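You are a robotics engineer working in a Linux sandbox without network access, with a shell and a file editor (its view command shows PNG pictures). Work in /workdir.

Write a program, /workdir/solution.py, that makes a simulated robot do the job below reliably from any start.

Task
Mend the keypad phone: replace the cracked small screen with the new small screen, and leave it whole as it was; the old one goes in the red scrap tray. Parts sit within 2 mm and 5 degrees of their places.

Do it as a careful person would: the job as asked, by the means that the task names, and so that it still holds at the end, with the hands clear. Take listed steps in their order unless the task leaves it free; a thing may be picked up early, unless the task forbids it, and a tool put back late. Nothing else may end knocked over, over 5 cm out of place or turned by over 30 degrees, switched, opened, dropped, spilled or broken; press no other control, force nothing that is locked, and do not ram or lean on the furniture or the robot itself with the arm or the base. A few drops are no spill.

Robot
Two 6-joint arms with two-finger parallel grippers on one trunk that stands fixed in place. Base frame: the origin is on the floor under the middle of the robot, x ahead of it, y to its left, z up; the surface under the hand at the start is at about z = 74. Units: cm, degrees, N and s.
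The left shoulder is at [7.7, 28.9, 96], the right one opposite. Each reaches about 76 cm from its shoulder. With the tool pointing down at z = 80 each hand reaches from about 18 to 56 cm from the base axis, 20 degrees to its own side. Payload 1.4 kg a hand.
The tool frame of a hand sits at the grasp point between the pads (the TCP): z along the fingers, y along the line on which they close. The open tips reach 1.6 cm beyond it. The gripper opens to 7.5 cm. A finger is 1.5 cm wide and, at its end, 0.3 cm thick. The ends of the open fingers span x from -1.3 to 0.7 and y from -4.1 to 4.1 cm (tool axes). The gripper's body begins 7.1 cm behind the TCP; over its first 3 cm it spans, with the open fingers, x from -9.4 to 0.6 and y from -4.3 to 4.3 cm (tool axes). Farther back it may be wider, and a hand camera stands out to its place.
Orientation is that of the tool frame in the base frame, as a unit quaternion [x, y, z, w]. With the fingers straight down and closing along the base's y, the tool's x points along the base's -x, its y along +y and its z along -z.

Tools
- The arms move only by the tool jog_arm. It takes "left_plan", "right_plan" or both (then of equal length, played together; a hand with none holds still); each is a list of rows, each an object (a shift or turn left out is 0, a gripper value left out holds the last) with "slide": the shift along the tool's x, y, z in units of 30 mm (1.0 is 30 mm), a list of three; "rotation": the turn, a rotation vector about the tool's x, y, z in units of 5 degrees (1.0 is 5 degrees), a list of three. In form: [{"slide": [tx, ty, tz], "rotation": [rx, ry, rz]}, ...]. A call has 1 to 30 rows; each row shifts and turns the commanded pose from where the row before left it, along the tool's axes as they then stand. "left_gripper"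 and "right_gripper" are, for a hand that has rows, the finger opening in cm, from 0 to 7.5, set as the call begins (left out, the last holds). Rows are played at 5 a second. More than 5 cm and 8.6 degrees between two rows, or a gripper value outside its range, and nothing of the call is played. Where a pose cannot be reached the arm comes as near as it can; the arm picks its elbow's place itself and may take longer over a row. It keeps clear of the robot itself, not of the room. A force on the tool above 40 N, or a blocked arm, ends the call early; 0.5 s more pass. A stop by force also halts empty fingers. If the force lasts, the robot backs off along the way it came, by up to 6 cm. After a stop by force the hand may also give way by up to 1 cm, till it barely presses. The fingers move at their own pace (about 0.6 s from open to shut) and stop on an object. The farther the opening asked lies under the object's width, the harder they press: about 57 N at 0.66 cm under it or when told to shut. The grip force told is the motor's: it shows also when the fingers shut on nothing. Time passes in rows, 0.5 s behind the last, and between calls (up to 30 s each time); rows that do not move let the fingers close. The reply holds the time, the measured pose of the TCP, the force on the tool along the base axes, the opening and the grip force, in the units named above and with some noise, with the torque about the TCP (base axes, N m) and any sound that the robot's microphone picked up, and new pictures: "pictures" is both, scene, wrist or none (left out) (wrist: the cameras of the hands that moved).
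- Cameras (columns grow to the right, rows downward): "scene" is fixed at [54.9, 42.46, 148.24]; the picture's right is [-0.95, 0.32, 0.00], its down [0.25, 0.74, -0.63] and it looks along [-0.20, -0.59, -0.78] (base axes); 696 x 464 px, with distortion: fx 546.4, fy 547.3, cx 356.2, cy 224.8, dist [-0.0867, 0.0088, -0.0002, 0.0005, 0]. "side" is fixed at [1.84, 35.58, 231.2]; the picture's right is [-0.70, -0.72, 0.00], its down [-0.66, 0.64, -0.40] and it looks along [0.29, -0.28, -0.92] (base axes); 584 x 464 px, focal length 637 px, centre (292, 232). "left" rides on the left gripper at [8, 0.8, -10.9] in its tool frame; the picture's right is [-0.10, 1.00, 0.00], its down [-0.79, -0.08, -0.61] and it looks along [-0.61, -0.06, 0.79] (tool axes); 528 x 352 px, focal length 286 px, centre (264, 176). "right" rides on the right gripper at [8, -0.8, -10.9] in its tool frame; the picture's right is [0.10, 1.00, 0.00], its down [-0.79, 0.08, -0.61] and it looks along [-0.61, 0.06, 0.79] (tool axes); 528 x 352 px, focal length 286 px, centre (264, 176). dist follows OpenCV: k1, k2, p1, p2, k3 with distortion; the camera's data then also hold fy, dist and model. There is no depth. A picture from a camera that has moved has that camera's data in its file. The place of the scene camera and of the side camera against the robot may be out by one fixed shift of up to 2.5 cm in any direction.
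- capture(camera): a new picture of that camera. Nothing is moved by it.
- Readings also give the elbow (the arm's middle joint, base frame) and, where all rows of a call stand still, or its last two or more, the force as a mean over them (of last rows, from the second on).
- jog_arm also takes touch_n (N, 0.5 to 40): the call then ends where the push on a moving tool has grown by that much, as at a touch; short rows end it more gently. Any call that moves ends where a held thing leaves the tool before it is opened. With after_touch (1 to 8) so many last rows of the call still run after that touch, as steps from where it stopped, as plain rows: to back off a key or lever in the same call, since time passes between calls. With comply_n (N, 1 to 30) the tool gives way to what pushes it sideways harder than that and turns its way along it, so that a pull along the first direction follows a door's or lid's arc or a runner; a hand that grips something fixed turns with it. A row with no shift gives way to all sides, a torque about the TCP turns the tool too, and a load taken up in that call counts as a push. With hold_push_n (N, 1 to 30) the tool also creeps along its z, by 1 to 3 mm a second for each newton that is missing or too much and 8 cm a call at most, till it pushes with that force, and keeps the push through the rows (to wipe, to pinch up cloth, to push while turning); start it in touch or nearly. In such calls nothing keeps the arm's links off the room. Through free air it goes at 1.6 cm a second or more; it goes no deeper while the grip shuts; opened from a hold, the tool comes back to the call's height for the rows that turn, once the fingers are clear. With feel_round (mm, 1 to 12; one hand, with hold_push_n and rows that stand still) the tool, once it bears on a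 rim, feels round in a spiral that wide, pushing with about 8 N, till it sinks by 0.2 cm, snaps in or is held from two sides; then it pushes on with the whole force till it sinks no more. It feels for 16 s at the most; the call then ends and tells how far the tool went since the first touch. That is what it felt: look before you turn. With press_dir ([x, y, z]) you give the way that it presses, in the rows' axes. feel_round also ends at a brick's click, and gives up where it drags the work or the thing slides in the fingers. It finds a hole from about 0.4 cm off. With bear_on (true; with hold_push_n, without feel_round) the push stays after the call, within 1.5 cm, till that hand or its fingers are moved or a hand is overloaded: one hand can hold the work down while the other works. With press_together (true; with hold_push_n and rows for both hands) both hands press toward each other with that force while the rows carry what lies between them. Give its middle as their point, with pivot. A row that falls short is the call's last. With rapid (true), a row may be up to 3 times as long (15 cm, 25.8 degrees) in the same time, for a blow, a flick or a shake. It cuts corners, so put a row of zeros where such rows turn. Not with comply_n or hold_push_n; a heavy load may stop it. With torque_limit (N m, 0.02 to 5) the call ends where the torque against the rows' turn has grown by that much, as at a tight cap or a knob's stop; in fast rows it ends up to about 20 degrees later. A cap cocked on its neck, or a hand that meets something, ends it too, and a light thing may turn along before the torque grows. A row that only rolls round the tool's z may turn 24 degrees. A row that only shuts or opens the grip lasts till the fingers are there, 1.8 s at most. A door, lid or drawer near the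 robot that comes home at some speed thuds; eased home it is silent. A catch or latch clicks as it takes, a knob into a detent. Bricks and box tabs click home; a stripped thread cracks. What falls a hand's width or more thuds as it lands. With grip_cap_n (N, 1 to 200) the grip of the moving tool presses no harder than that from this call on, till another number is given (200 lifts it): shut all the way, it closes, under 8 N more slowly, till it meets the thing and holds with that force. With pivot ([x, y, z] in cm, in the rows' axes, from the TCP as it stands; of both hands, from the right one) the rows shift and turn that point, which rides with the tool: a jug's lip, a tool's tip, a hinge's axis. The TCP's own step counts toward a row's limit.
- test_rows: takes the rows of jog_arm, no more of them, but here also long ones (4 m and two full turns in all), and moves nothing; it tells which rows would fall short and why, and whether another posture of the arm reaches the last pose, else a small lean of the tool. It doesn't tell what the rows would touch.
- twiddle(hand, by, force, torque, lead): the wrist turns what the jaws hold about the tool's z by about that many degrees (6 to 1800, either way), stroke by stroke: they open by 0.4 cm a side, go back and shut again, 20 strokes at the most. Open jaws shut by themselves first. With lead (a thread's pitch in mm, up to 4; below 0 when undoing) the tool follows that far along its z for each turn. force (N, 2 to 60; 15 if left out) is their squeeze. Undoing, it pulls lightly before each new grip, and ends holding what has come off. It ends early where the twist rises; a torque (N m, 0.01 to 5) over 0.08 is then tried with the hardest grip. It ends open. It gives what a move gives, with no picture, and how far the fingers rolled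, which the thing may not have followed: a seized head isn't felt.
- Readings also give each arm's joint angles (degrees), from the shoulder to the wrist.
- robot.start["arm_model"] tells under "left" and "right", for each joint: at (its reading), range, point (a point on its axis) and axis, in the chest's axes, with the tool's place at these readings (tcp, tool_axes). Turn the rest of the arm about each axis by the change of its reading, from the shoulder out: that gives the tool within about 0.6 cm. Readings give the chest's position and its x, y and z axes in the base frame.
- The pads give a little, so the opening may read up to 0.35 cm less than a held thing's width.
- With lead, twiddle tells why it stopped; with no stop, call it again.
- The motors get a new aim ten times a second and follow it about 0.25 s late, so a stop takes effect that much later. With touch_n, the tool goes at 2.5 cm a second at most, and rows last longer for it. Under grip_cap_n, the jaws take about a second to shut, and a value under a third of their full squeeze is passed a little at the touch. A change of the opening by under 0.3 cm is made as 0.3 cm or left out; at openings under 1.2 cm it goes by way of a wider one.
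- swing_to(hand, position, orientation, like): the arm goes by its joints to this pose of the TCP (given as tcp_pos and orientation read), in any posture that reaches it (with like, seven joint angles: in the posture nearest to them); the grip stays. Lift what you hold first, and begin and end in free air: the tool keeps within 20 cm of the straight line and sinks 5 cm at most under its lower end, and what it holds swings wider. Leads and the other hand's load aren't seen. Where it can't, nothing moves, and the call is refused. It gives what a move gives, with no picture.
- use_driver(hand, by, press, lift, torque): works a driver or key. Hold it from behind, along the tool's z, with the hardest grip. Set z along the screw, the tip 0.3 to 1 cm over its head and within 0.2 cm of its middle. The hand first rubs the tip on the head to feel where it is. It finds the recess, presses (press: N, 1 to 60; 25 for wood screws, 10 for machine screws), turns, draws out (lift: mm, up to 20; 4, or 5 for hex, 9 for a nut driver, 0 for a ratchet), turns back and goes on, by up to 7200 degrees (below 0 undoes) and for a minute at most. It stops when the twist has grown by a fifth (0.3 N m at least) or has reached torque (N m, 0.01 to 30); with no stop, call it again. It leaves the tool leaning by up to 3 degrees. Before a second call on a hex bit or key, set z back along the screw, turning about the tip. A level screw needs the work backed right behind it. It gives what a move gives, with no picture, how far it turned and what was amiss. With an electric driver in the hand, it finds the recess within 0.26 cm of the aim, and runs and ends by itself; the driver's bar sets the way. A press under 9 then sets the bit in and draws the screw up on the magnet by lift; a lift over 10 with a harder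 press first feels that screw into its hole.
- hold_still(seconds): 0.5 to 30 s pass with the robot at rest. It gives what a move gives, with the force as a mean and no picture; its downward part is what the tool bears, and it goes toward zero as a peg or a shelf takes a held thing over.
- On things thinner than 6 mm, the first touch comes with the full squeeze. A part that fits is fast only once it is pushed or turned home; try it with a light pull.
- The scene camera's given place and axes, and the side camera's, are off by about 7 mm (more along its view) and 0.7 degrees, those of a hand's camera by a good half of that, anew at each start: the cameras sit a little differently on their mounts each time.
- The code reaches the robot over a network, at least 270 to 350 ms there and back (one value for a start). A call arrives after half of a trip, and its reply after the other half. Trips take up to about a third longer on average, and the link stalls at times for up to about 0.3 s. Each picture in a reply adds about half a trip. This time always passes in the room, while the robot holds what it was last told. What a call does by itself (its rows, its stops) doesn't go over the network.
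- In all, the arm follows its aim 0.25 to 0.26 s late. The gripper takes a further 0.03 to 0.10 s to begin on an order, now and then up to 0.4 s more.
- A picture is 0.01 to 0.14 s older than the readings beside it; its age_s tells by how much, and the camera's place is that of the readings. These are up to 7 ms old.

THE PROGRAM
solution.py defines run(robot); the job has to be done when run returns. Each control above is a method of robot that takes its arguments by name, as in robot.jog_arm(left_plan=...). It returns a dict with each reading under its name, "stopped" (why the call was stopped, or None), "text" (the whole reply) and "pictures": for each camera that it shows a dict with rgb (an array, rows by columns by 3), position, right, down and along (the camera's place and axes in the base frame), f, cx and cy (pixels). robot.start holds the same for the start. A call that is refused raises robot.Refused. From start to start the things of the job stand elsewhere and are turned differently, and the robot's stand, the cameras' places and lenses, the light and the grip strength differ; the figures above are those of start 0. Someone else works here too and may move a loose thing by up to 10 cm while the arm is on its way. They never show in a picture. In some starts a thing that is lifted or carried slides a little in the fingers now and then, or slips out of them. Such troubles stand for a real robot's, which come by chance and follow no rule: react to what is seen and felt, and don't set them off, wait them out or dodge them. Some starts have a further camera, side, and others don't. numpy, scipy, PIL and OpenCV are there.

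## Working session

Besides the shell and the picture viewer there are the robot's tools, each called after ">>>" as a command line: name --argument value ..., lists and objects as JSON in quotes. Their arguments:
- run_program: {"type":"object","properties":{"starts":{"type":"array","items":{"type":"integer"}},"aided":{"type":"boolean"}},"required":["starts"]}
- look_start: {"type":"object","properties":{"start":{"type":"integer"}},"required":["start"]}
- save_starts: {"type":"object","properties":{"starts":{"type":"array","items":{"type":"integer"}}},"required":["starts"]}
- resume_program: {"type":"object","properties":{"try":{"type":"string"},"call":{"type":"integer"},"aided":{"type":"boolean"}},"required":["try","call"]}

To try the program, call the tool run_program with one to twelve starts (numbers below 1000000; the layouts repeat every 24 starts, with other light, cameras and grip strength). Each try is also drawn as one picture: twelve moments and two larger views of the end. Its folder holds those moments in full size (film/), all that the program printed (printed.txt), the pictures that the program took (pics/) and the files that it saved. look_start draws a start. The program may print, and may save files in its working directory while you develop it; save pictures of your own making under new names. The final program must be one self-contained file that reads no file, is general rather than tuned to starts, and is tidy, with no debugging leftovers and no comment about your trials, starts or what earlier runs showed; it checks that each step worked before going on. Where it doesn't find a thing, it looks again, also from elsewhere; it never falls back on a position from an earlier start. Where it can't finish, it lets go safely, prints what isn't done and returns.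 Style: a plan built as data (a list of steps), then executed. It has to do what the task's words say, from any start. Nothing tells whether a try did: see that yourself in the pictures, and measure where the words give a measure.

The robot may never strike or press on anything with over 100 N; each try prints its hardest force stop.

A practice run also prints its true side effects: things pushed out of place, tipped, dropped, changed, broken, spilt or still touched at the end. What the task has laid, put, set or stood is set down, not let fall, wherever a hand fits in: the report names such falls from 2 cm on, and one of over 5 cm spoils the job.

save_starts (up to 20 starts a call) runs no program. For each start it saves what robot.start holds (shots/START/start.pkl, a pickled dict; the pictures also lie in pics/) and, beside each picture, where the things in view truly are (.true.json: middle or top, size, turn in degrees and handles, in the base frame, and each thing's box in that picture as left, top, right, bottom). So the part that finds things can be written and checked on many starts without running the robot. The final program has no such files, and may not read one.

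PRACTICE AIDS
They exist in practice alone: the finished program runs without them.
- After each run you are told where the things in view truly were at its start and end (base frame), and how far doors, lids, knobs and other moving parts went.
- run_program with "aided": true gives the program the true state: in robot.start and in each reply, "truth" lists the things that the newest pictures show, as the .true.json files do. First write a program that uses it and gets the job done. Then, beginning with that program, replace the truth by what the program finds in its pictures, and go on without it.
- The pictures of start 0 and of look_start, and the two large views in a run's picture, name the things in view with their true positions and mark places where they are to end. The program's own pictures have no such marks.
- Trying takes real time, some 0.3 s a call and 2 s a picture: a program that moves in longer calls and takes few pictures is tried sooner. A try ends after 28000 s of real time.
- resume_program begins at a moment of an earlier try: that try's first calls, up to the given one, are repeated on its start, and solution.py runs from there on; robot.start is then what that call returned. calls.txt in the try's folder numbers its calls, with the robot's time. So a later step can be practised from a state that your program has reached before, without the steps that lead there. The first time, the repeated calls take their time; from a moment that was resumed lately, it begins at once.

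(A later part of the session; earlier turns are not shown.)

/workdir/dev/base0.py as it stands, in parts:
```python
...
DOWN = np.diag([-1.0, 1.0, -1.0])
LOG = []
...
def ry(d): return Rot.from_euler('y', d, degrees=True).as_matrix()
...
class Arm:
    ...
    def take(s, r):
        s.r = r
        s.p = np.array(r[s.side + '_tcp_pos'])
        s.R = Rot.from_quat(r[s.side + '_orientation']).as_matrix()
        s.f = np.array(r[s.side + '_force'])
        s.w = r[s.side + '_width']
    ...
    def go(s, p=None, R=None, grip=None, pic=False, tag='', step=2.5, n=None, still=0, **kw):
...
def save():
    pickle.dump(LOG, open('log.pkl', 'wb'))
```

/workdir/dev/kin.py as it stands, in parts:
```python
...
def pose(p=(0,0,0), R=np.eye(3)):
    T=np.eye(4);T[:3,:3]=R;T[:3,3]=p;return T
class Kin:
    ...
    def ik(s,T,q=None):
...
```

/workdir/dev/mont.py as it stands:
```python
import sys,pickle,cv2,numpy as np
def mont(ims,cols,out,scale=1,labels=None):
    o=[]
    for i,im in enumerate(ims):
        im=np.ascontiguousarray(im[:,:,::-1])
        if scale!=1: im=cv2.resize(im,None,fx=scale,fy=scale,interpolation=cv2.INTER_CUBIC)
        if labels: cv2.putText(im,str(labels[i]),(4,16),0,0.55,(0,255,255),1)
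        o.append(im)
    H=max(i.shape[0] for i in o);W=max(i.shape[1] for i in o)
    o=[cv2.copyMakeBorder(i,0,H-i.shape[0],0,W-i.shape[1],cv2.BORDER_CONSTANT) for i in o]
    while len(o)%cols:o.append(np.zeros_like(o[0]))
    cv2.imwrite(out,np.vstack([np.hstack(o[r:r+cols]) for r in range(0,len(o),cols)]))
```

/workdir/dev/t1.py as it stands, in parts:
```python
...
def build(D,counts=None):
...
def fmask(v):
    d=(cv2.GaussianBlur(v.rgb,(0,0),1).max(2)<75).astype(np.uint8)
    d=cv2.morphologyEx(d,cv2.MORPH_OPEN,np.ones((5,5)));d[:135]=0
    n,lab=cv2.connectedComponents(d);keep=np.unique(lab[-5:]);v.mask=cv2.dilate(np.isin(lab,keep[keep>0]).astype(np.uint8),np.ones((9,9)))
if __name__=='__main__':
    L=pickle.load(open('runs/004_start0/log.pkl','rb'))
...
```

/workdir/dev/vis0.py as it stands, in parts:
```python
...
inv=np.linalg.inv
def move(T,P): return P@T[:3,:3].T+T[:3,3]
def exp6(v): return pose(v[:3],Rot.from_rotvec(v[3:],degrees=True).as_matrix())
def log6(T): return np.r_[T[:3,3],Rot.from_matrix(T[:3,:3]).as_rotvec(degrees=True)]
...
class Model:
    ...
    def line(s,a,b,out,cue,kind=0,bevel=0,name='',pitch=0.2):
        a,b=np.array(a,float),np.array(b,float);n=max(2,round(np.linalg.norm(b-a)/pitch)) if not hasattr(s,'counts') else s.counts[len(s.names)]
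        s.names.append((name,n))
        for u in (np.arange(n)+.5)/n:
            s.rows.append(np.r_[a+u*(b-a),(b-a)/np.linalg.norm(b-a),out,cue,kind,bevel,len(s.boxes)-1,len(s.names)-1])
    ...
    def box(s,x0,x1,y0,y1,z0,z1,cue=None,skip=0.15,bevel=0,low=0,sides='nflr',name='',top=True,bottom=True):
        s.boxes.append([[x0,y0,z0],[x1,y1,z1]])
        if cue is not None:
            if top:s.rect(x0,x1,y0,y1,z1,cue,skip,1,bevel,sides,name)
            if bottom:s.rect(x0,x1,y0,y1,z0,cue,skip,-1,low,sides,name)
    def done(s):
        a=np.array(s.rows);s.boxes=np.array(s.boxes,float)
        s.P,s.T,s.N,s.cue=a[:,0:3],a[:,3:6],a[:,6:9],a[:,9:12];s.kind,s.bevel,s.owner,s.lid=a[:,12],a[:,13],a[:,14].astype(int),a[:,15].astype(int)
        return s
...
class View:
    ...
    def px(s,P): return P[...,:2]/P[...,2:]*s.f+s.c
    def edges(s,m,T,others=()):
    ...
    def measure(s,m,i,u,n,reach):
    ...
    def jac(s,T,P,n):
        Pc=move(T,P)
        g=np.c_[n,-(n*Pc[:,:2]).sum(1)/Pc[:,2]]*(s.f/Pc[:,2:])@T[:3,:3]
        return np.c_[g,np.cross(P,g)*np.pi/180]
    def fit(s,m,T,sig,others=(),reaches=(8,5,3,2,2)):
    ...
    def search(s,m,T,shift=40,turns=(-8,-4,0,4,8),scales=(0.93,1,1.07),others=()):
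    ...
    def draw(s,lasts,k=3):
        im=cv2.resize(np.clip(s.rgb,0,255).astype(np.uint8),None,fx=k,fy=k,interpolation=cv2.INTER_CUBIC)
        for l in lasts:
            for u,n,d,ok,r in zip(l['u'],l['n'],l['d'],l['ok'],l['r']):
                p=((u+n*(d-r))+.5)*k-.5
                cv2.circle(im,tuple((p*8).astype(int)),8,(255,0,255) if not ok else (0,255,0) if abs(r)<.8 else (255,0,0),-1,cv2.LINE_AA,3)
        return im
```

View /workdir/pics/a.png

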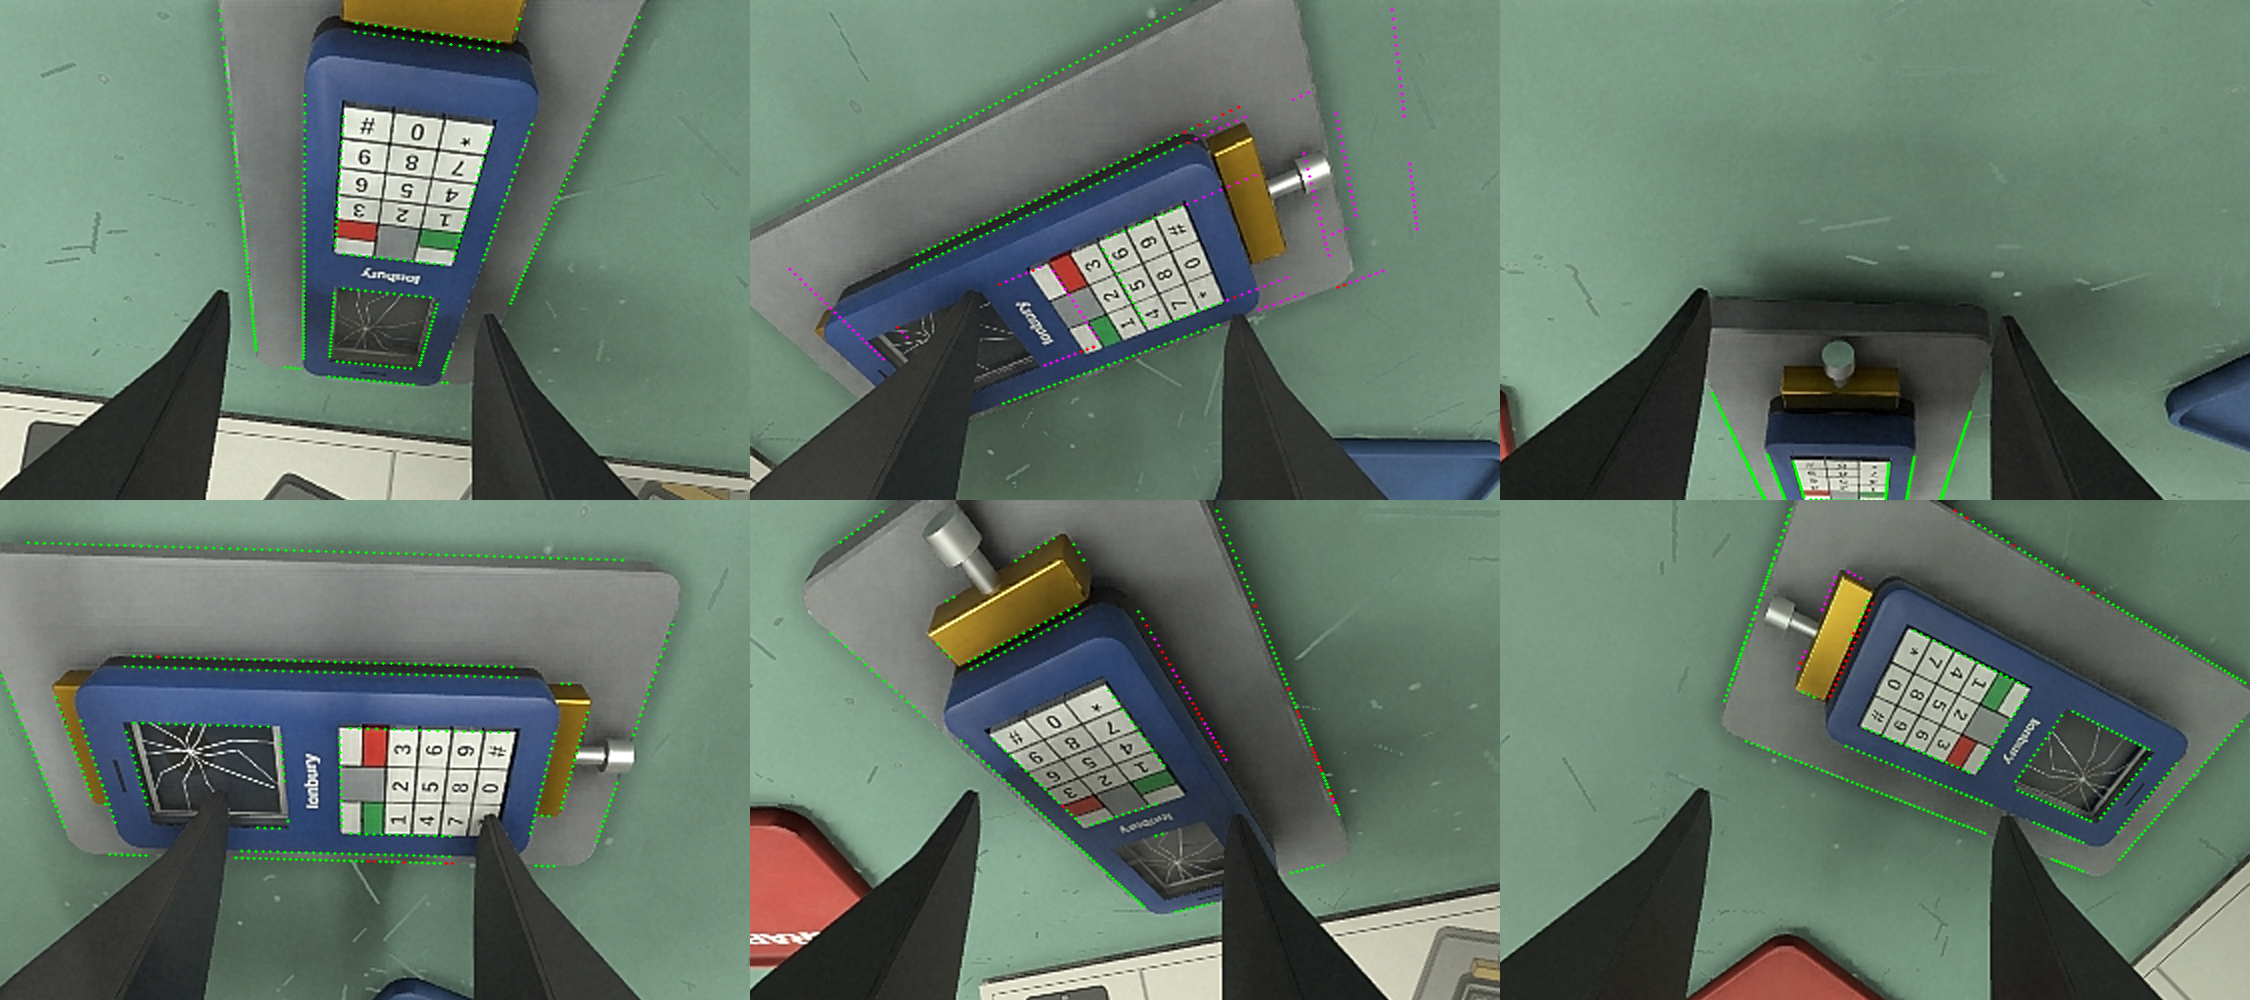

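```bash
cd /workdir && cat > dev/t3.py <<'E'
from t1 import *
L=pickle.load(open('runs/004_start0/log.pkl','rb'))
D=pickle.load(open('dev/D2.pkl','rb'))
s0=pickle.load(open('shots/0/start.pkl','rb'));K=Kin(s0,'right')
m=build(D);W=pose([51,-6,74])
tip=np.array([0.6,0,1.6,1])
M=None
for l in L[4:34]:
    r=l['r'];v=View(r['pictures']['right']);fmask(v)
    Tt=pose(r['right_tcp_pos'],Rot.from_quat(r['right_orientation']).as_matrix())
    if M is None:M=inv(Tt)@v.read;print(M)
    C=v.read.copy();C[:3,:3]=Rot.from_rotvec([-.7,3.7,1],degrees=True).as_matrix()@C[:3,:3];C[:3,3]+=[-.1,-.4,0]
    T,H,q=v.fit(m,inv(C)@W,[.5,.5,.5,2,2,2],reaches=(8,6,4,3,2))
    C=W@inv(T)
    cmd=pose(l['cp'],l['cR']);rd=v.read@inv(M);tr=C@inv(M)
    qc,qr,qt=K.ik(cmd),K.ik(rd),K.ik(tr)
    print('%-7s'%l['tag'],'rd-cmd',((rd-cmd)@tip)[:3],'tr-rd',((tr-rd)@tip)[:3],'qr-qc',qr-qc,'qt-qr',qt-qr)
ims=[]
for k in (43,44,45,46,47,4):
    ims.append(L[k]['r']['pictures']['right']['rgb'][130:180,165:345])
mont(ims,2,'pics/a.png',6)
E
time python3 dev/t3.py
```

```text
[[  0.1   -0.79  -0.61   7.95]
 [  1.     0.08   0.06  -0.79]
 [ -0.    -0.61   0.79 -10.78]
 [  0.     0.     0.     1.  ]]
low     rd-cmd [ 0.09 -0.02  0.15] tr-rd [-0.82 -0.31 -0.68] qr-qc [ 0.02  0.34 -1.02  0.94  0.32  0.34] qt-qr [-0.35  2.39 -3.32  4.37 -1.59 -1.09]
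s0+0.1  rd-cmd [ 0.07 -0.07  0.06] tr-rd [-0.83 -0.26 -0.72] qr-qc [-0.02  0.31 -0.74  0.71  0.33  0.32] qt-qr [-0.31  2.54 -3.5   4.47 -1.64 -1.11]
s0+0.1  rd-cmd [ 0.15 -0.08  0.12] tr-rd [-0.86 -0.27 -0.69] qr-qc [-0.06  0.29 -0.85  0.69  0.33  0.28] qt-qr [-0.3   2.48 -3.49  4.54 -1.61 -1.06]
s0+0.1  rd-cmd [ 0.09 -0.06  0.1 ] tr-rd [-0.86 -0.27 -0.7 ] qr-qc [-0.01  0.23 -0.68  0.61  0.34  0.33] qt-qr [-0.29  2.42 -3.35  4.41 -1.61 -1.08]
s0+0.3  rd-cmd [ 0.13 -0.03  0.04] tr-rd [-0.84 -0.25 -0.69] qr-qc [-0.01  0.27 -0.6   0.38  0.34  0.36] qt-qr [-0.29  2.54 -3.63  4.57 -1.62 -1.06]
s0-0.1  rd-cmd [ 0.17 -0.06  0.  ] tr-rd [-0.84 -0.26 -0.72] qr-qc [-0.06  0.48 -0.92  0.58  0.33  0.31] qt-qr [-0.28  2.55 -3.57  4.51 -1.57 -1.04]
s0-0.1  rd-cmd [ 0.12 -0.11 -0.06] tr-rd [-0.85 -0.29 -0.78] qr-qc [-0.08  0.64 -1.12  0.89  0.33  0.28] qt-qr [-0.32  2.61 -3.51  4.46 -1.6  -1.03]
s0-0.1  rd-cmd [ 0.01 -0.1  -0.16] tr-rd [-0.82 -0.4  -0.78] qr-qc [-0.    0.7  -1.01  0.92  0.33  0.24] qt-qr [-0.45  2.56 -3.42  4.43 -1.63 -1.11]
s0-0.1  rd-cmd [ 0.05 -0.16 -0.09] tr-rd [-0.83 -0.38 -0.77] qr-qc [-0.09  0.65 -1.09  1.02  0.3   0.19] qt-qr [-0.43  2.45 -3.23  4.29 -1.65 -1.11]
s0-0.2  rd-cmd [-0.03 -0.15 -0.09] tr-rd [-0.76 -0.49 -0.82] qr-qc [-0.03  0.45 -0.7   0.82  0.3   0.12] qt-qr [-0.59  2.53 -3.25  4.26 -1.67 -1.1 ]
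s1+0.1  rd-cmd [-0.04 -0.27 -0.13] tr-rd [-0.75 -0.47 -0.77] qr-qc [-0.15  0.35 -0.44  0.68  0.25 -0.  ] qt-qr [-0.57  2.52 -3.34  4.34 -1.68 -1.11]
s1+0.1  rd-cmd [-0.04 -0.3  -0.12] tr-rd [-0.74 -0.49 -0.75] qr-qc [-0.18  0.24 -0.25  0.54  0.23 -0.06] qt-qr [-0.6   2.51 -3.35  4.37 -1.66 -1.09]
s1+0.1  rd-cmd [ 0.15 -0.22  0.04] tr-rd [-0.73 -0.5  -0.71] qr-qc [-0.21  0.26 -0.61  0.53  0.2  -0.09] qt-qr [-0.6   2.44 -3.34  4.36 -1.66 -1.14]
s1+0.3  rd-cmd [ 0.1  -0.16  0.09] tr-rd [-0.72 -0.48 -0.71] qr-qc [-0.16  0.19 -0.59  0.58  0.14 -0.05] qt-qr [-0.58  2.54 -3.54  4.51 -1.64 -1.12]
s1-0.1  rd-cmd [ 0.1  -0.06  0.1 ] tr-rd [-0.72 -0.48 -0.73] qr-qc [-0.06  0.32 -0.85  0.71  0.16  0.04] qt-qr [-0.58  2.51 -3.44  4.4  -1.63 -1.1 ]
s1-0.1  rd-cmd [ 0.12 -0.03  0.05] tr-rd [-0.78 -0.43 -0.73] qr-qc [-0.04  0.49 -1.06  0.82  0.18  0.14] qt-qr [-0.47  2.51 -3.45  4.47 -1.57 -1.08]
s1-0.1  rd-cmd [-0.04 -0.18 -0.08] tr-rd [-0.85 -0.3  -0.78] qr-qc [-0.1   0.42 -0.67  0.85  0.21  0.21] qt-qr [-0.33  2.59 -3.47  4.46 -1.62 -1.07]
s1-0.1  rd-cmd [ 0.03 -0.19  0.  ] tr-rd [-0.87 -0.25 -0.75] qr-qc [-0.15  0.44 -0.9   1.    0.21  0.2 ] qt-qr [-0.27  2.54 -3.43  4.44 -1.62 -1.03]
s1-0.2  rd-cmd [-0.04 -0.2  -0.08] tr-rd [-0.86 -0.29 -0.79] qr-qc [-0.1   0.35 -0.54  0.77  0.29  0.24] qt-qr [-0.33  2.56 -3.36  4.38 -1.64 -1.09]
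s2+0.1  rd-cmd [-0.04 -0.15 -0.1 ] tr-rd [-0.82 -0.34 -0.76] qr-qc [-0.03  0.3  -0.39  0.55  0.29  0.24] qt-qr [-0.39  2.56 -3.43  4.43 -1.64 -1.09]
s2+0.1  rd-cmd [-0.05 -0.14 -0.2 ] tr-rd [-0.82 -0.34 -0.76] qr-qc [-0.03  0.38 -0.3   0.39  0.28  0.23] qt-qr [-0.37  2.54 -3.4   4.42 -1.57 -1.07]
s2+0.1  rd-cmd [-0.06 -0.12 -0.23] tr-rd [-0.79 -0.36 -0.77] qr-qc [-0.01  0.4  -0.26  0.32  0.27  0.24] qt-qr [-0.43  2.55 -3.41  4.38 -1.63 -1.09]
s2+0.3  rd-cmd [-0.06 -0.15 -0.22] tr-rd [-0.82 -0.35 -0.8 ] qr-qc [-0.03  0.3  -0.11  0.24  0.27  0.23] qt-qr [-0.41  2.55 -3.33  4.35 -1.65 -1.1 ]
s2-0.1  rd-cmd [-0.03 -0.13 -0.16] tr-rd [-0.8  -0.33 -0.7 ] qr-qc [-0.04  0.32 -0.26  0.34  0.26  0.22] qt-qr [-0.39  2.47 -3.4   4.41 -1.62 -1.09]
s2-0.1  rd-cmd [-0.06 -0.2  -0.09] tr-rd [-0.84 -0.31 -0.76] qr-qc [-0.09  0.21 -0.23  0.49  0.25  0.22] qt-qr [-0.35  2.47 -3.26  4.29 -1.63 -1.09]
s2-0.1  rd-cmd [-0.11 -0.23 -0.1 ] tr-rd [-0.82 -0.3  -0.71] qr-qc [-0.09  0.16 -0.13  0.53  0.27  0.23] qt-qr [-0.35  2.5  -3.41  4.41 -1.63 -1.08]
s2-0.1  rd-cmd [-0.01 -0.19 -0.03] tr-rd [-0.83 -0.29 -0.68] qr-qc [-0.11  0.21 -0.37  0.56  0.26  0.23] qt-qr [-0.33  2.4  -3.32  4.38 -1.61 -1.1 ]
s2-0.2  rd-cmd [-0.   -0.13  0.07] tr-rd [-0.81 -0.34 -0.7 ] qr-qc [-0.05  0.21 -0.61  0.8   0.29  0.25] qt-qr [-0.39  2.4  -3.27  4.32 -1.63 -1.11]
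stay    rd-cmd [-0.01 -0.14  0.07] tr-rd [-0.81 -0.33 -0.71] qr-qc [-0.06  0.2  -0.59  0.79  0.28  0.24] qt-qr [-0.38  2.42 -3.3   4.33 -1.63 -1.1 ]
stay    rd-cmd [-0.01 -0.14  0.07] tr-rd [-0.81 -0.33 -0.71] qr-qc [-0.06  0.2  -0.59  0.8   0.28  0.24] qt-qr [-0.39  2.47 -3.39  4.42 -1.64 -1.11]
real	0m1.996s
user	0m1.938s
sys	0m0.144s
```

View /workdir/pics/a.png

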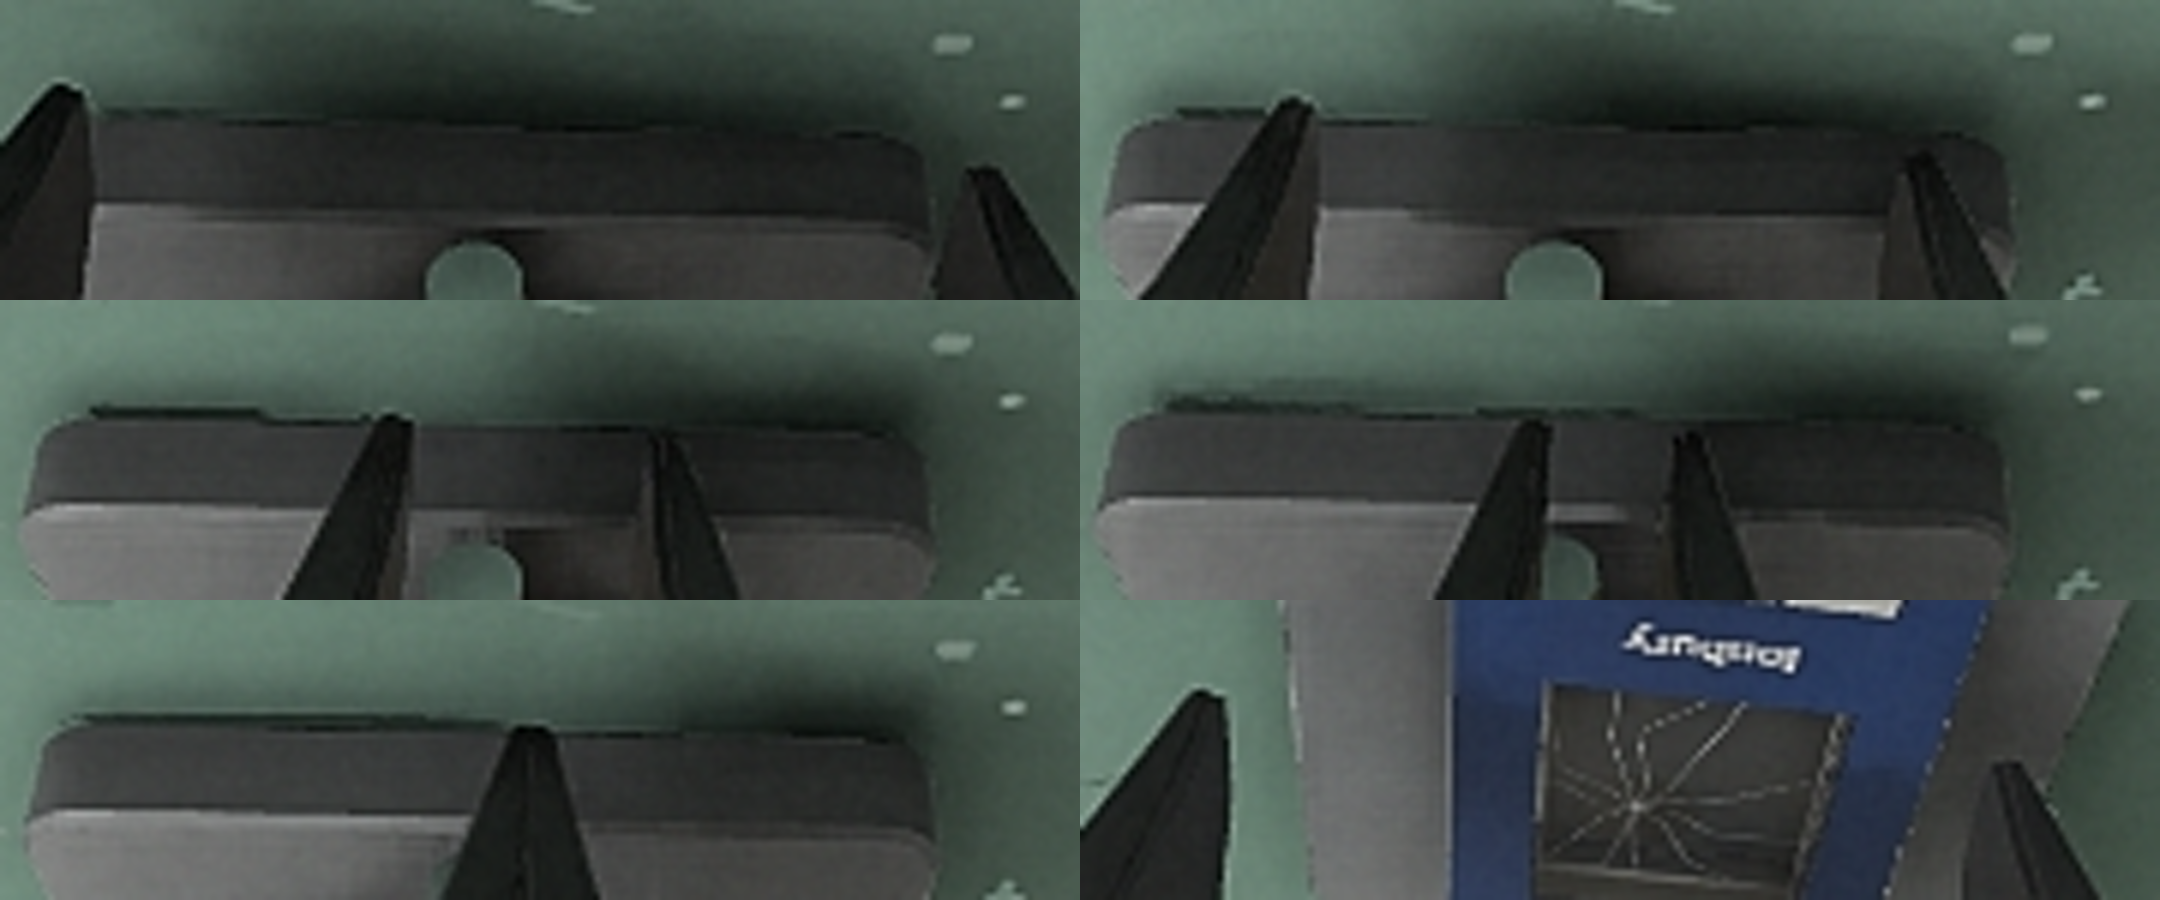

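```bash
cd /workdir && python3 -c "
import sys;sys.path.insert(0,'dev')
from mont import *
ims=[]
for i,side in ((5,'right'),(14,'left'),(8,'right')):
    s=pickle.load(open(f'shots/{i}/start.pkl','rb'));c=s['pictures'][side]
    ims.append((255*(c['rgb'][125:260,110:410]/255.)**0.6).astype(np.uint8))
L=pickle.load(open('runs/003_start0/log.pkl','rb'))
ims.append((255*(L[11]['r']['pictures']['right']['rgb'][125:260,110:410]/255.)**0.6).astype(np.uint8))
mont(ims,2,'pics/a.png',3.5)
"
```

```text
(no output)
```

View /workdir/pics/a.png

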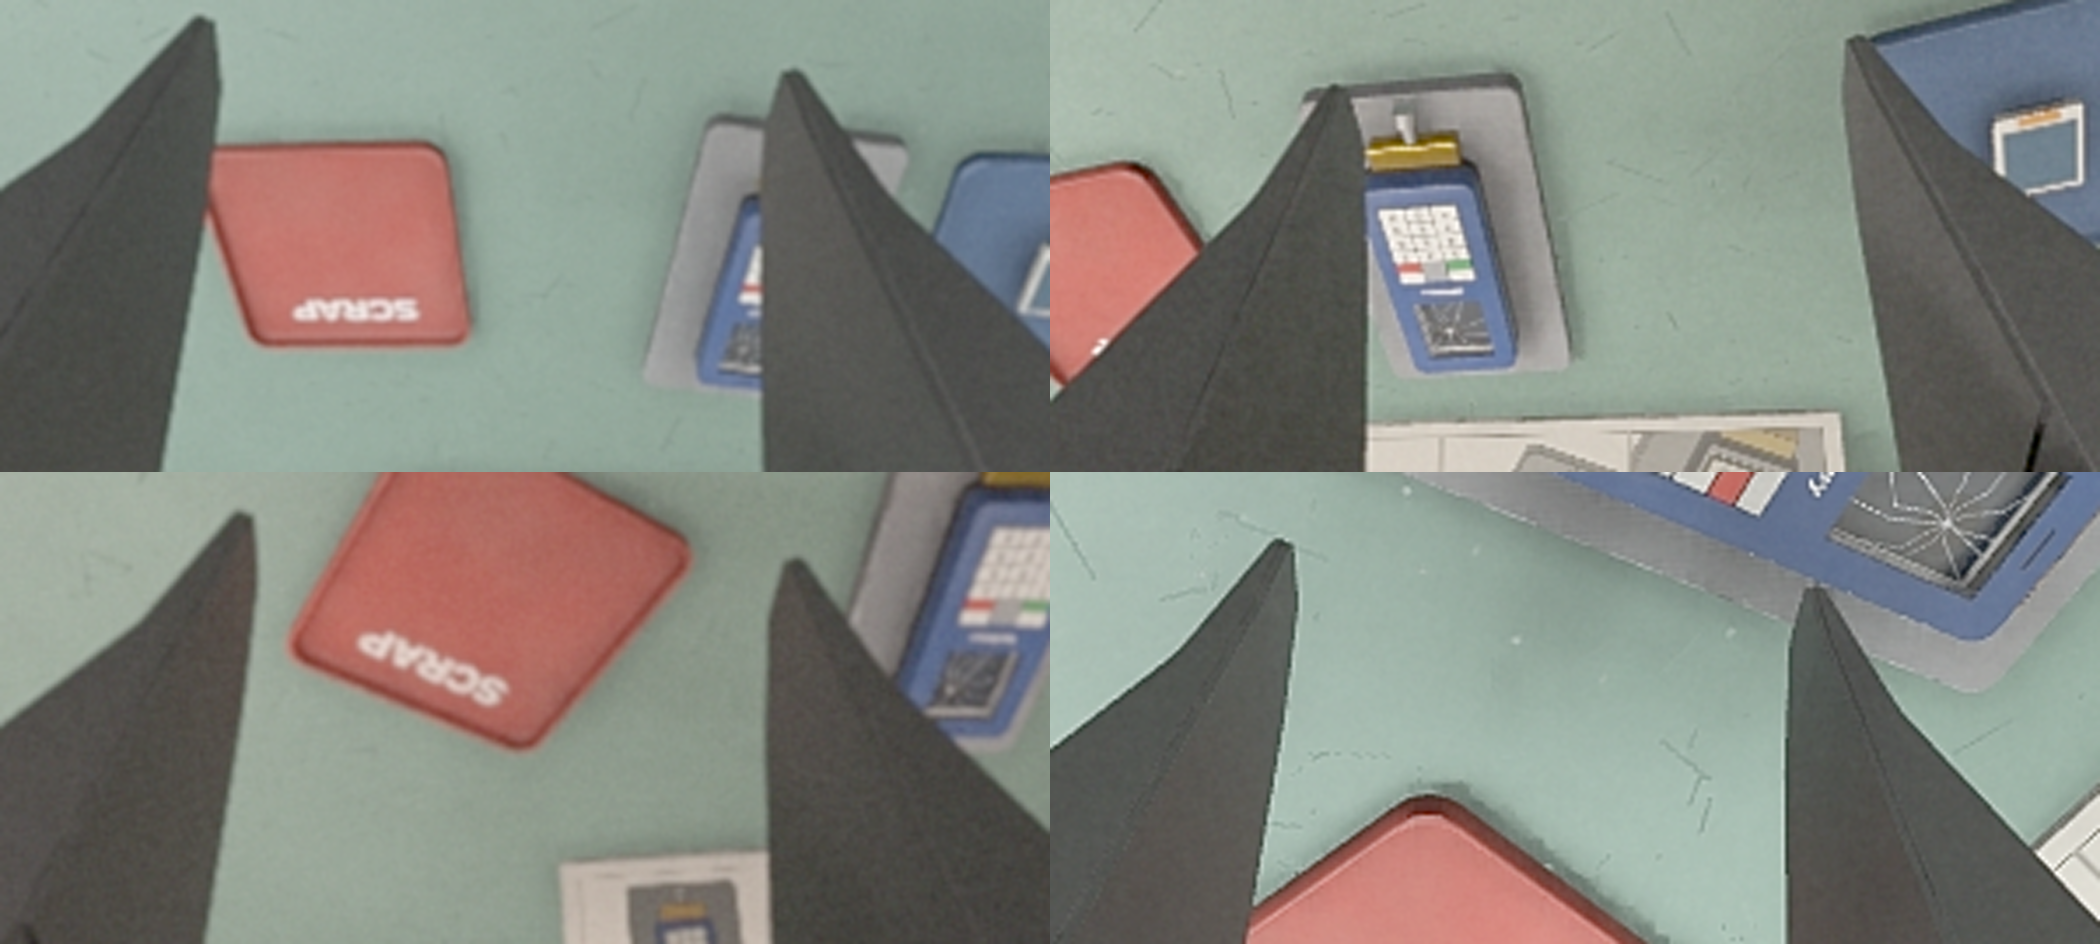

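```bash
cd /workdir && cat > dev/t4.py <<'E'
from t1 import *
from scipy.optimize import least_squares
F=dict(ya=2.2,za=-2.6,yb=0.75,zb=-0.6,yc=0.2,xt=0.6,zt=1.6,xe=-0.6,gap=0.0,xf=-3.5,zf=-2.0,yf=0.0,ye=0.)
def fing(F,w,counts=None):
    g=type('o',(),F);m=Model()
    if counts:m.counts=counts
    m.box(50,51,50,51,50,51)
    for s in (-1,1):
        h=w/2+g.gap
        pts=np.array([(g.xt,h+g.ya,g.za),(g.xt,h+g.yb,g.zb),(g.xt,h+g.yc,g.zt),(g.xt,h,g.zt),(g.xe,h+g.ye,g.zt),(g.xf,h+g.yf,g.zf)])*[1,s,1]
        for k,(out,e) in enumerate((((0,s,0),.08),((0,s,0),.1),((1,0,0),.4),((0,-s,0),.18),((0,-s,0),.05))):
            a,b=pts[k],pts[k+1];m.line(a+e*(b-a),b-e*(b-a),out,DARK,name='%d%d'%(s,k),pitch=.1)
    return m.done()
def nominal(side):
    s=1 if side=='left' else -1
    p=np.array([8,.8*s,-10.9]);al=np.array([-.61,-.0608*s,.79]);al/=np.linalg.norm(al);r=np.array([-.0995*s,.995,0]);r-=al*(r@al);r/=np.linalg.norm(r)
    return pose(p,np.array([r,np.cross(al,r),al]).T)
if __name__=='__main__':
    cams={};obs=[];Ms={'left':[],'right':[]}
    for i in range(24):
        s=pickle.load(open(f'shots/{i}/start.pkl','rb'))
        for side in ('left','right'):
            v=View(s['pictures'][side]);Tt=pose(s[side+'_tcp_pos'],Rot.from_quat(s[side+'_orientation']).as_matrix())
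            Ms[side].append(log6(inv(nominal(side))@inv(Tt)@v.read))
            obs.append(dict(v=v,cam=(i,side),w=s[side+'_width']))
    for side in Ms:print(side,np.mean(Ms[side],0),np.std(Ms[side],0))
    for run,ks in (('003',(6,11,9,7)),('004',(4,35,45,46,41))):
        L=pickle.load(open(f'runs/{run}_start0/log.pkl','rb'))
        for k in ks:obs.append(dict(v=View(L[k]['r']['pictures']['right']),cam=(0,'right'),w=L[k]['r']['right_width']))
    for o in obs:
        if o['cam'] not in cams:
            m=fing(F,o['w']);T=inv(nominal(o['cam'][1]));sc,T2=o['v'].search(m,T,shift=16,turns=(0,),scales=(.97,1,1.03));T[:3,3]=T2[:3,3]
            cams[o['cam']]=log6(nominal(o['cam'][1])@T)
    counts=[n for _,n in fing(F,7.5).names];names=['ya','yb','zb','yc','xt','zt','xe','gap','xf','yf','ye'];keys=list(cams);K=len(names)
    for reach in (10,8,6,4,3,2,2):
        for o in obs:
            m=fing(F,o['w'],counts);T=inv(nominal(o['cam'][1]))@exp6(cams[o['cam']]);v=o['v']
            i,P,u,n=v.edges(m,T);d,ok,st=v.measure(m,i,u,n,reach);o.update(i=i,n=n,goal=(u*n).sum(1)+d,ok=ok,u=u,d=d)
        for it in range(3):
            N=K+6*len(keys);H=np.zeros((N,N));g=np.zeros(N);H[:K,:K]=np.eye(K)*4;cache={}
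            for j,k in enumerate(keys):
                ix=K+6*j+np.arange(6);lam=1/np.array([.25,.25,.25,.25,.25,.25])**2;H[ix,ix]+=lam;g[ix]-=lam*cams[k]
            for o in obs:
                w=round(o['w'],2)
                if w not in cache:cache[w]=[fing(F,w,counts)]+[fing({**F,a:F[a]+1e-3},w,counts) for a in names]
                ms=cache[w];T=inv(nominal(o['cam'][1]))@exp6(cams[o['cam']]);v,i,n=o['v'],o['i'],o['n']
                f=lambda mm:(v.px(move(T,mm.P[i]))*n).sum(1)
                b=f(ms[0]);r=o['goal']-b;o['r']=r;J=np.c_[np.array([(f(mm)-b)/1e-3 for mm in ms[1:]]).T,v.jac(T,ms[0].P[i],n)]
                wt=o['ok']/(1+(r/max(.5,reach*.5*.7**it))**2)**2*4;ix=np.r_[np.arange(K),K+6*keys.index(o['cam'])+np.arange(6)]
                H[np.ix_(ix,ix)]+=(J.T*wt)@J;g[ix]+=(J.T*wt)@r
            x=np.linalg.solve(H,g)
            for a,nm in enumerate(names):F[nm]+=x[a]
            for j,k in enumerate(keys):cams[k]=log6(exp6(cams[k])@exp6(x[K+6*j:K+6*j+6]))
    print({k:round(float(v),3) for k,v in F.items()},np.sqrt(np.diag(inv(H)))[:K])
    A=np.array(list(cams.values()));print(A.mean(0),A.std(0),np.abs(A).max(0),cams[(0,'right')],cams[(0,'left')])
    print(np.array([(o['ok']&(abs(o['r'])<.8)).mean() for o in obs]))
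    r=np.concatenate([o['r'] for o in obs]);lid=m.lid[np.concatenate([o['i'] for o in obs])]
    print([(nm,np.median(r[lid==k]).round(2).item(),np.median(abs(r[lid==k])).round(2).item()) for k,(nm,_) in enumerate(m.names)])
    mont([obs[k]['v'].draw([obs[k]],3)[375:780,330:1230] for k in (3,28,48,49)],2,'pics/a.png')
    pickle.dump(F,open('dev/F.pkl','wb'))
E
time python3 dev/t4.py
```

```text
left [-0.03  0.01 -0.03  0.08  0.09 -0.09] [0.05 0.07 0.04 0.06 0.06 0.05]
right [ 0.02 -0.06  0.05  0.09 -0.08  0.11] [0.09 0.06 0.05 0.07 0.06 0.05]
{'ya': 1.371, 'za': -2.6, 'yb': 0.751, 'zb': -1.124, 'yc': 0.273, 'xt': 0.513, 'zt': 1.543, 'xe': -0.779, 'gap': -0.012, 'xf': -3.767, 'zf': -2.0, 'yf': 0.119, 'ye': -0.003} [0.02 0.   0.04 0.   0.04 0.04 0.04 0.   0.05 0.01 0.  ]
[-0.    0.01 -0.    0.02 -0.01  0.02] [0.32 0.27 0.33 0.22 0.17 0.2 ] [0.81 0.6  0.99 0.46 0.39 0.42] [-0.42 -0.54 -0.22 -0.16  0.09  0.05] [ 0.28 -0.2  -0.16 -0.    0.22 -0.16]
[0.96 0.99 0.94 0.97 0.97 0.96 0.99 1.   0.91 0.96 0.98 0.97 0.97 0.98 0.97 0.97 0.92 0.99 0.99 0.98 0.97 0.99 0.97 0.95 0.98 0.98 0.91 0.97 0.97 0.96 0.98 0.97 0.94 0.96 0.95 0.99 0.99 1.   0.95
 0.97 0.97 0.98 0.96 0.95 0.92 0.98 0.93 0.97 0.95 0.99 0.96 1.   1.   0.96 0.7  0.77 1.  ]
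[('-10', 0.0, 0.05), ('-11', -0.04, 0.07), ('-12', -0.0, 0.12), ('-13', -0.0, 0.09), ('-14', -0.01, 0.18), ('10', -0.0, 0.05), ('11', 0.03, 0.06), ('12', 0.02, 0.17), ('13', -0.02, 0.09), ('14', 0.02, 0.18)]
real	0m11.547s
user	0m11.120s
sys	0m0.539s
```

View /workdir/pics/a.png

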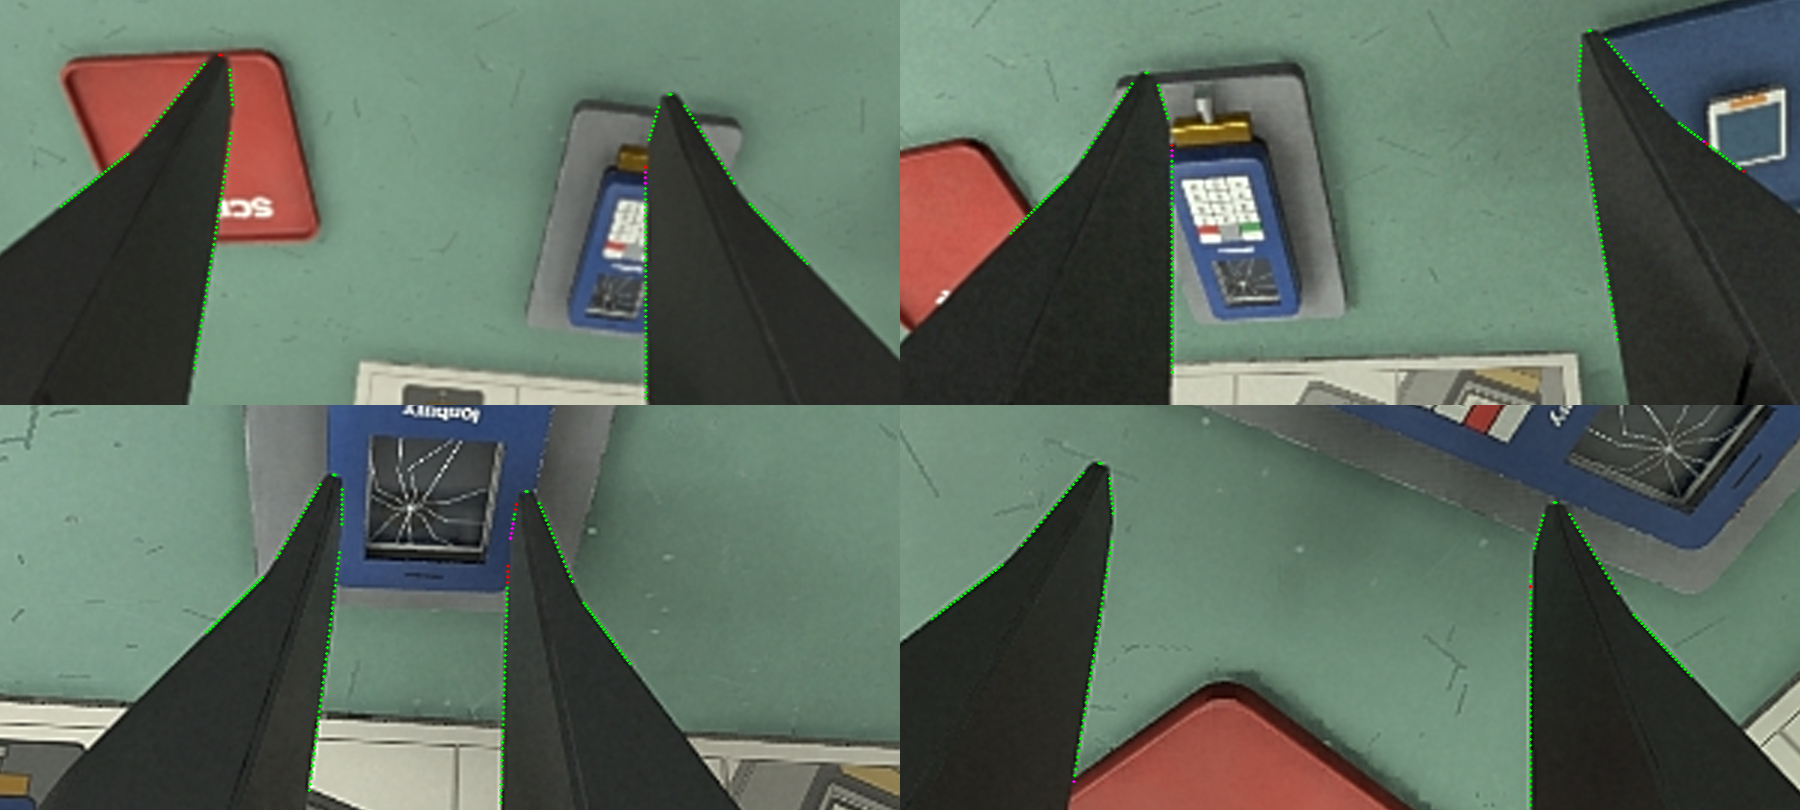

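```bash
cd /workdir && python3 -c "
import pickle
L=pickle.load(open('runs/004_start0/log.pkl','rb'))
for k in (37,38,39): print([l for l in L[k]['r']['text'].split('\n') if 'left' not in l and 'chest' not in l])
"
cat > dev/e3.py <<'E'
def path(s, pts, tag, pic=True, **kw):
    rows = []
    for p, n in pts:
        p = np.array(p, float)
        rows += s.rows(p, s.cR, n=n)
        s.cp = p
    r = s.robot.jog_arm(**{s.side + '_plan': rows}, pictures='wrist', **kw)
    s.take(r)
    LOG.append(dict(tag=tag, side=s.side, cp=s.cp.copy(), cR=s.cR.copy(), r=r))
def run(robot):
    a = Arm(robot, 'left')
    o = Arm(robot, 'right')
    P = ry(-22) @ DOWN
    rng = np.random.default_rng(0)
    try:
        o.go([30, -25, 100], DOWN)
        a.go([42, 4, 92], DOWN, pic=True, tag='hi')
        c = np.array([51, 4, 82.])
        a.go(c, P, pic=True, tag='low')
        t = lambda: c + rng.uniform(-.15, .15, 3)
        for i in range(7):
            p = t(); path(a, [(p + [0, 0, 1.5] + np.array([.4, .7, 0]), 2), (p + [0, 0, 1.5], 2), (p, 4)], 'S1')
        for i in range(7):
            p = t(); path(a, [(p + [0, 0, 1.5], 2), (p, 4)], 'S2')
        for i in range(7):
            p = t()
            path(a, [(p + r * np.array([np.cos(k * 1.57), np.sin(k * 1.57), 0]), 1) for k, r in enumerate(np.linspace(.45, 0, 13))], 'S3')
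        for i in range(7):
            p = t(); path(a, [(p, 2)], 'S4')
        for i in range(7):
            p = t(); path(a, [(p, 10)], 'S5')
        for i in range(7):
            p = t(); path(a, [(p, 2)], 'S6', touch_n=10)
        for i in range(5):
            path(a, [(a.cp + [0, 0, -.2], 2)], 'S7')
    finally:
        save()
E
cat dev/base0.py dev/e3.py > solution.py
```

```text
['clock: 53.5', 'right_tcp_pos: [50.24, -4.04, 81.05]', 'right_orientation: [-0.498, 0.864, 0.035, 0.066]', 'right_force: [-2.5, -1.6, 0.6]', 'right_torque: [0.02, -0.02, -0.02]', 'right_width: 6.51', 'right_grasp_force: 0.0', 'right_joint angles: [31.5, 69.4, 0.0, 33.9, 69.1, 86.3, -28.2]', 'right_elbow: [28.8, -16.01, 105.31]', "right joints allow a turn about the tool's z of: [150.0, -90.0]"]
['clock: 55.8', 'right_tcp_pos: [51.24, -3.19, 80.4]', 'right_orientation: [-0.676, 0.735, -0.009, 0.05]', 'right_force: [-26.4, -16.3, 11.7]', 'right_torque: [0.59, -0.21, 0.04]', 'right_width: 6.58', 'right_grasp_force: 5.1', 'right_joint angles: [34.4, 77.1, 0.0, 20.6, 76.6, 90.2, -50.8]', 'right_elbow: [28.9, -14.3, 101.9]', "right joints allow a turn about the tool's z of: [0.0, 0.0]"]
['clock: 61.9', 'right_tcp_pos: [49.57, -5.38, 80.39]', 'right_orientation: [0.304, 0.933, -0.024, 0.19]', 'right_force: [1.4, 2.5, -1.0]', 'right_torque: [-0.01, 0.03, -0.01]', 'right_width: 6.51', 'right_grasp_force: 0.1', 'right_joint angles: [31.1, 51.0, 0.0, 71.3, 45.0, 108.3, 65.1]', 'right_elbow: [25.31, -18.4, 112.6]', "right joints allow a turn about the tool's z of: [50.0, -190.0]"]
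```

>>> run_program --starts '[1]' --aided true

```text
start 1: the program ran to its end; ended at 114 s after 50 calls; force stops 0; side effects: none; picture: runs/005_start1/film.png
truly, at the start (base frame, cm): new small screen middle [45.0, 26.5, 75.3], turned -55.0 degrees; steel carrier middle [51.0, 4.0, 76.9], turned -90.0 degrees; keypad middle [48.4, 4.0, 77.4], turned -90.0 degrees; keypad phone body middle [51.0, 4.0, 76.3], turned -90.0 degrees; blue phone cover middle [51.0, 4.0, 77.0], turned -90.0 degrees; cracked small screen middle [53.6, 4.0, 76.8], turned -90.0 degrees; red scrap tray top [49.3, -20.8, 74.4], turned -79.0 degrees; blue parts tray middle [45.0, 26.5, 74.5], turned -55.0 degrees; phone clamp middle [51.0, 4.0, 75.2], turned -90.0 degrees; red scrap tray middle [49.3, -20.8, 74.5], turned -79.0 degrees
truly, at the end (base frame, cm): new small screen middle [45.0, 26.5, 75.3], turned -55.0 degrees; steel carrier middle [51.0, 4.0, 76.9], turned -90.0 degrees; keypad middle [48.4, 4.0, 77.4], turned -90.0 degrees; keypad phone body middle [51.0, 4.0, 76.3], turned -90.0 degrees; blue phone cover middle [51.0, 4.0, 77.0], turned -90.0 degrees; cracked small screen middle [53.6, 4.0, 76.8], turned -90.0 degrees; red scrap tray top [49.3, -20.8, 74.4], turned -79.0 degrees; phone clamp middle [51.0, 4.0, 75.2], turned -90.0 degrees; keypad phone leaflet middle [74.5, 10.6, 87.3], turned -87.0 degrees; blue parts tray middle [45.0, 26.5, 74.5], turned -55.0 degrees; red scrap tray middle [49.3, -20.8, 74.5], turned -79.0 degrees
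 right t 2.4 cmd [ 30. -25. 100.] err [-0.22 -0.14  0.11] [-0.2  0.1 -0.1] F [ 0.7 -0.8  0.1] w 7.5 0.1 None
hi left t 4.9 cmd [42.  4. 92.] err [-0.05 -0.01  0.13] [-0.5  0.1 -0.2] F [-2.6  2.5 -1.2] w 7.5 0.1 None
low left t 7.1 cmd [51.  4. 82.] err [-0.12  0.03 -0.02] [-0.2  0.2 -0.2] F [-1.3  1.1  0.3] w 7.5 0.1 None
```

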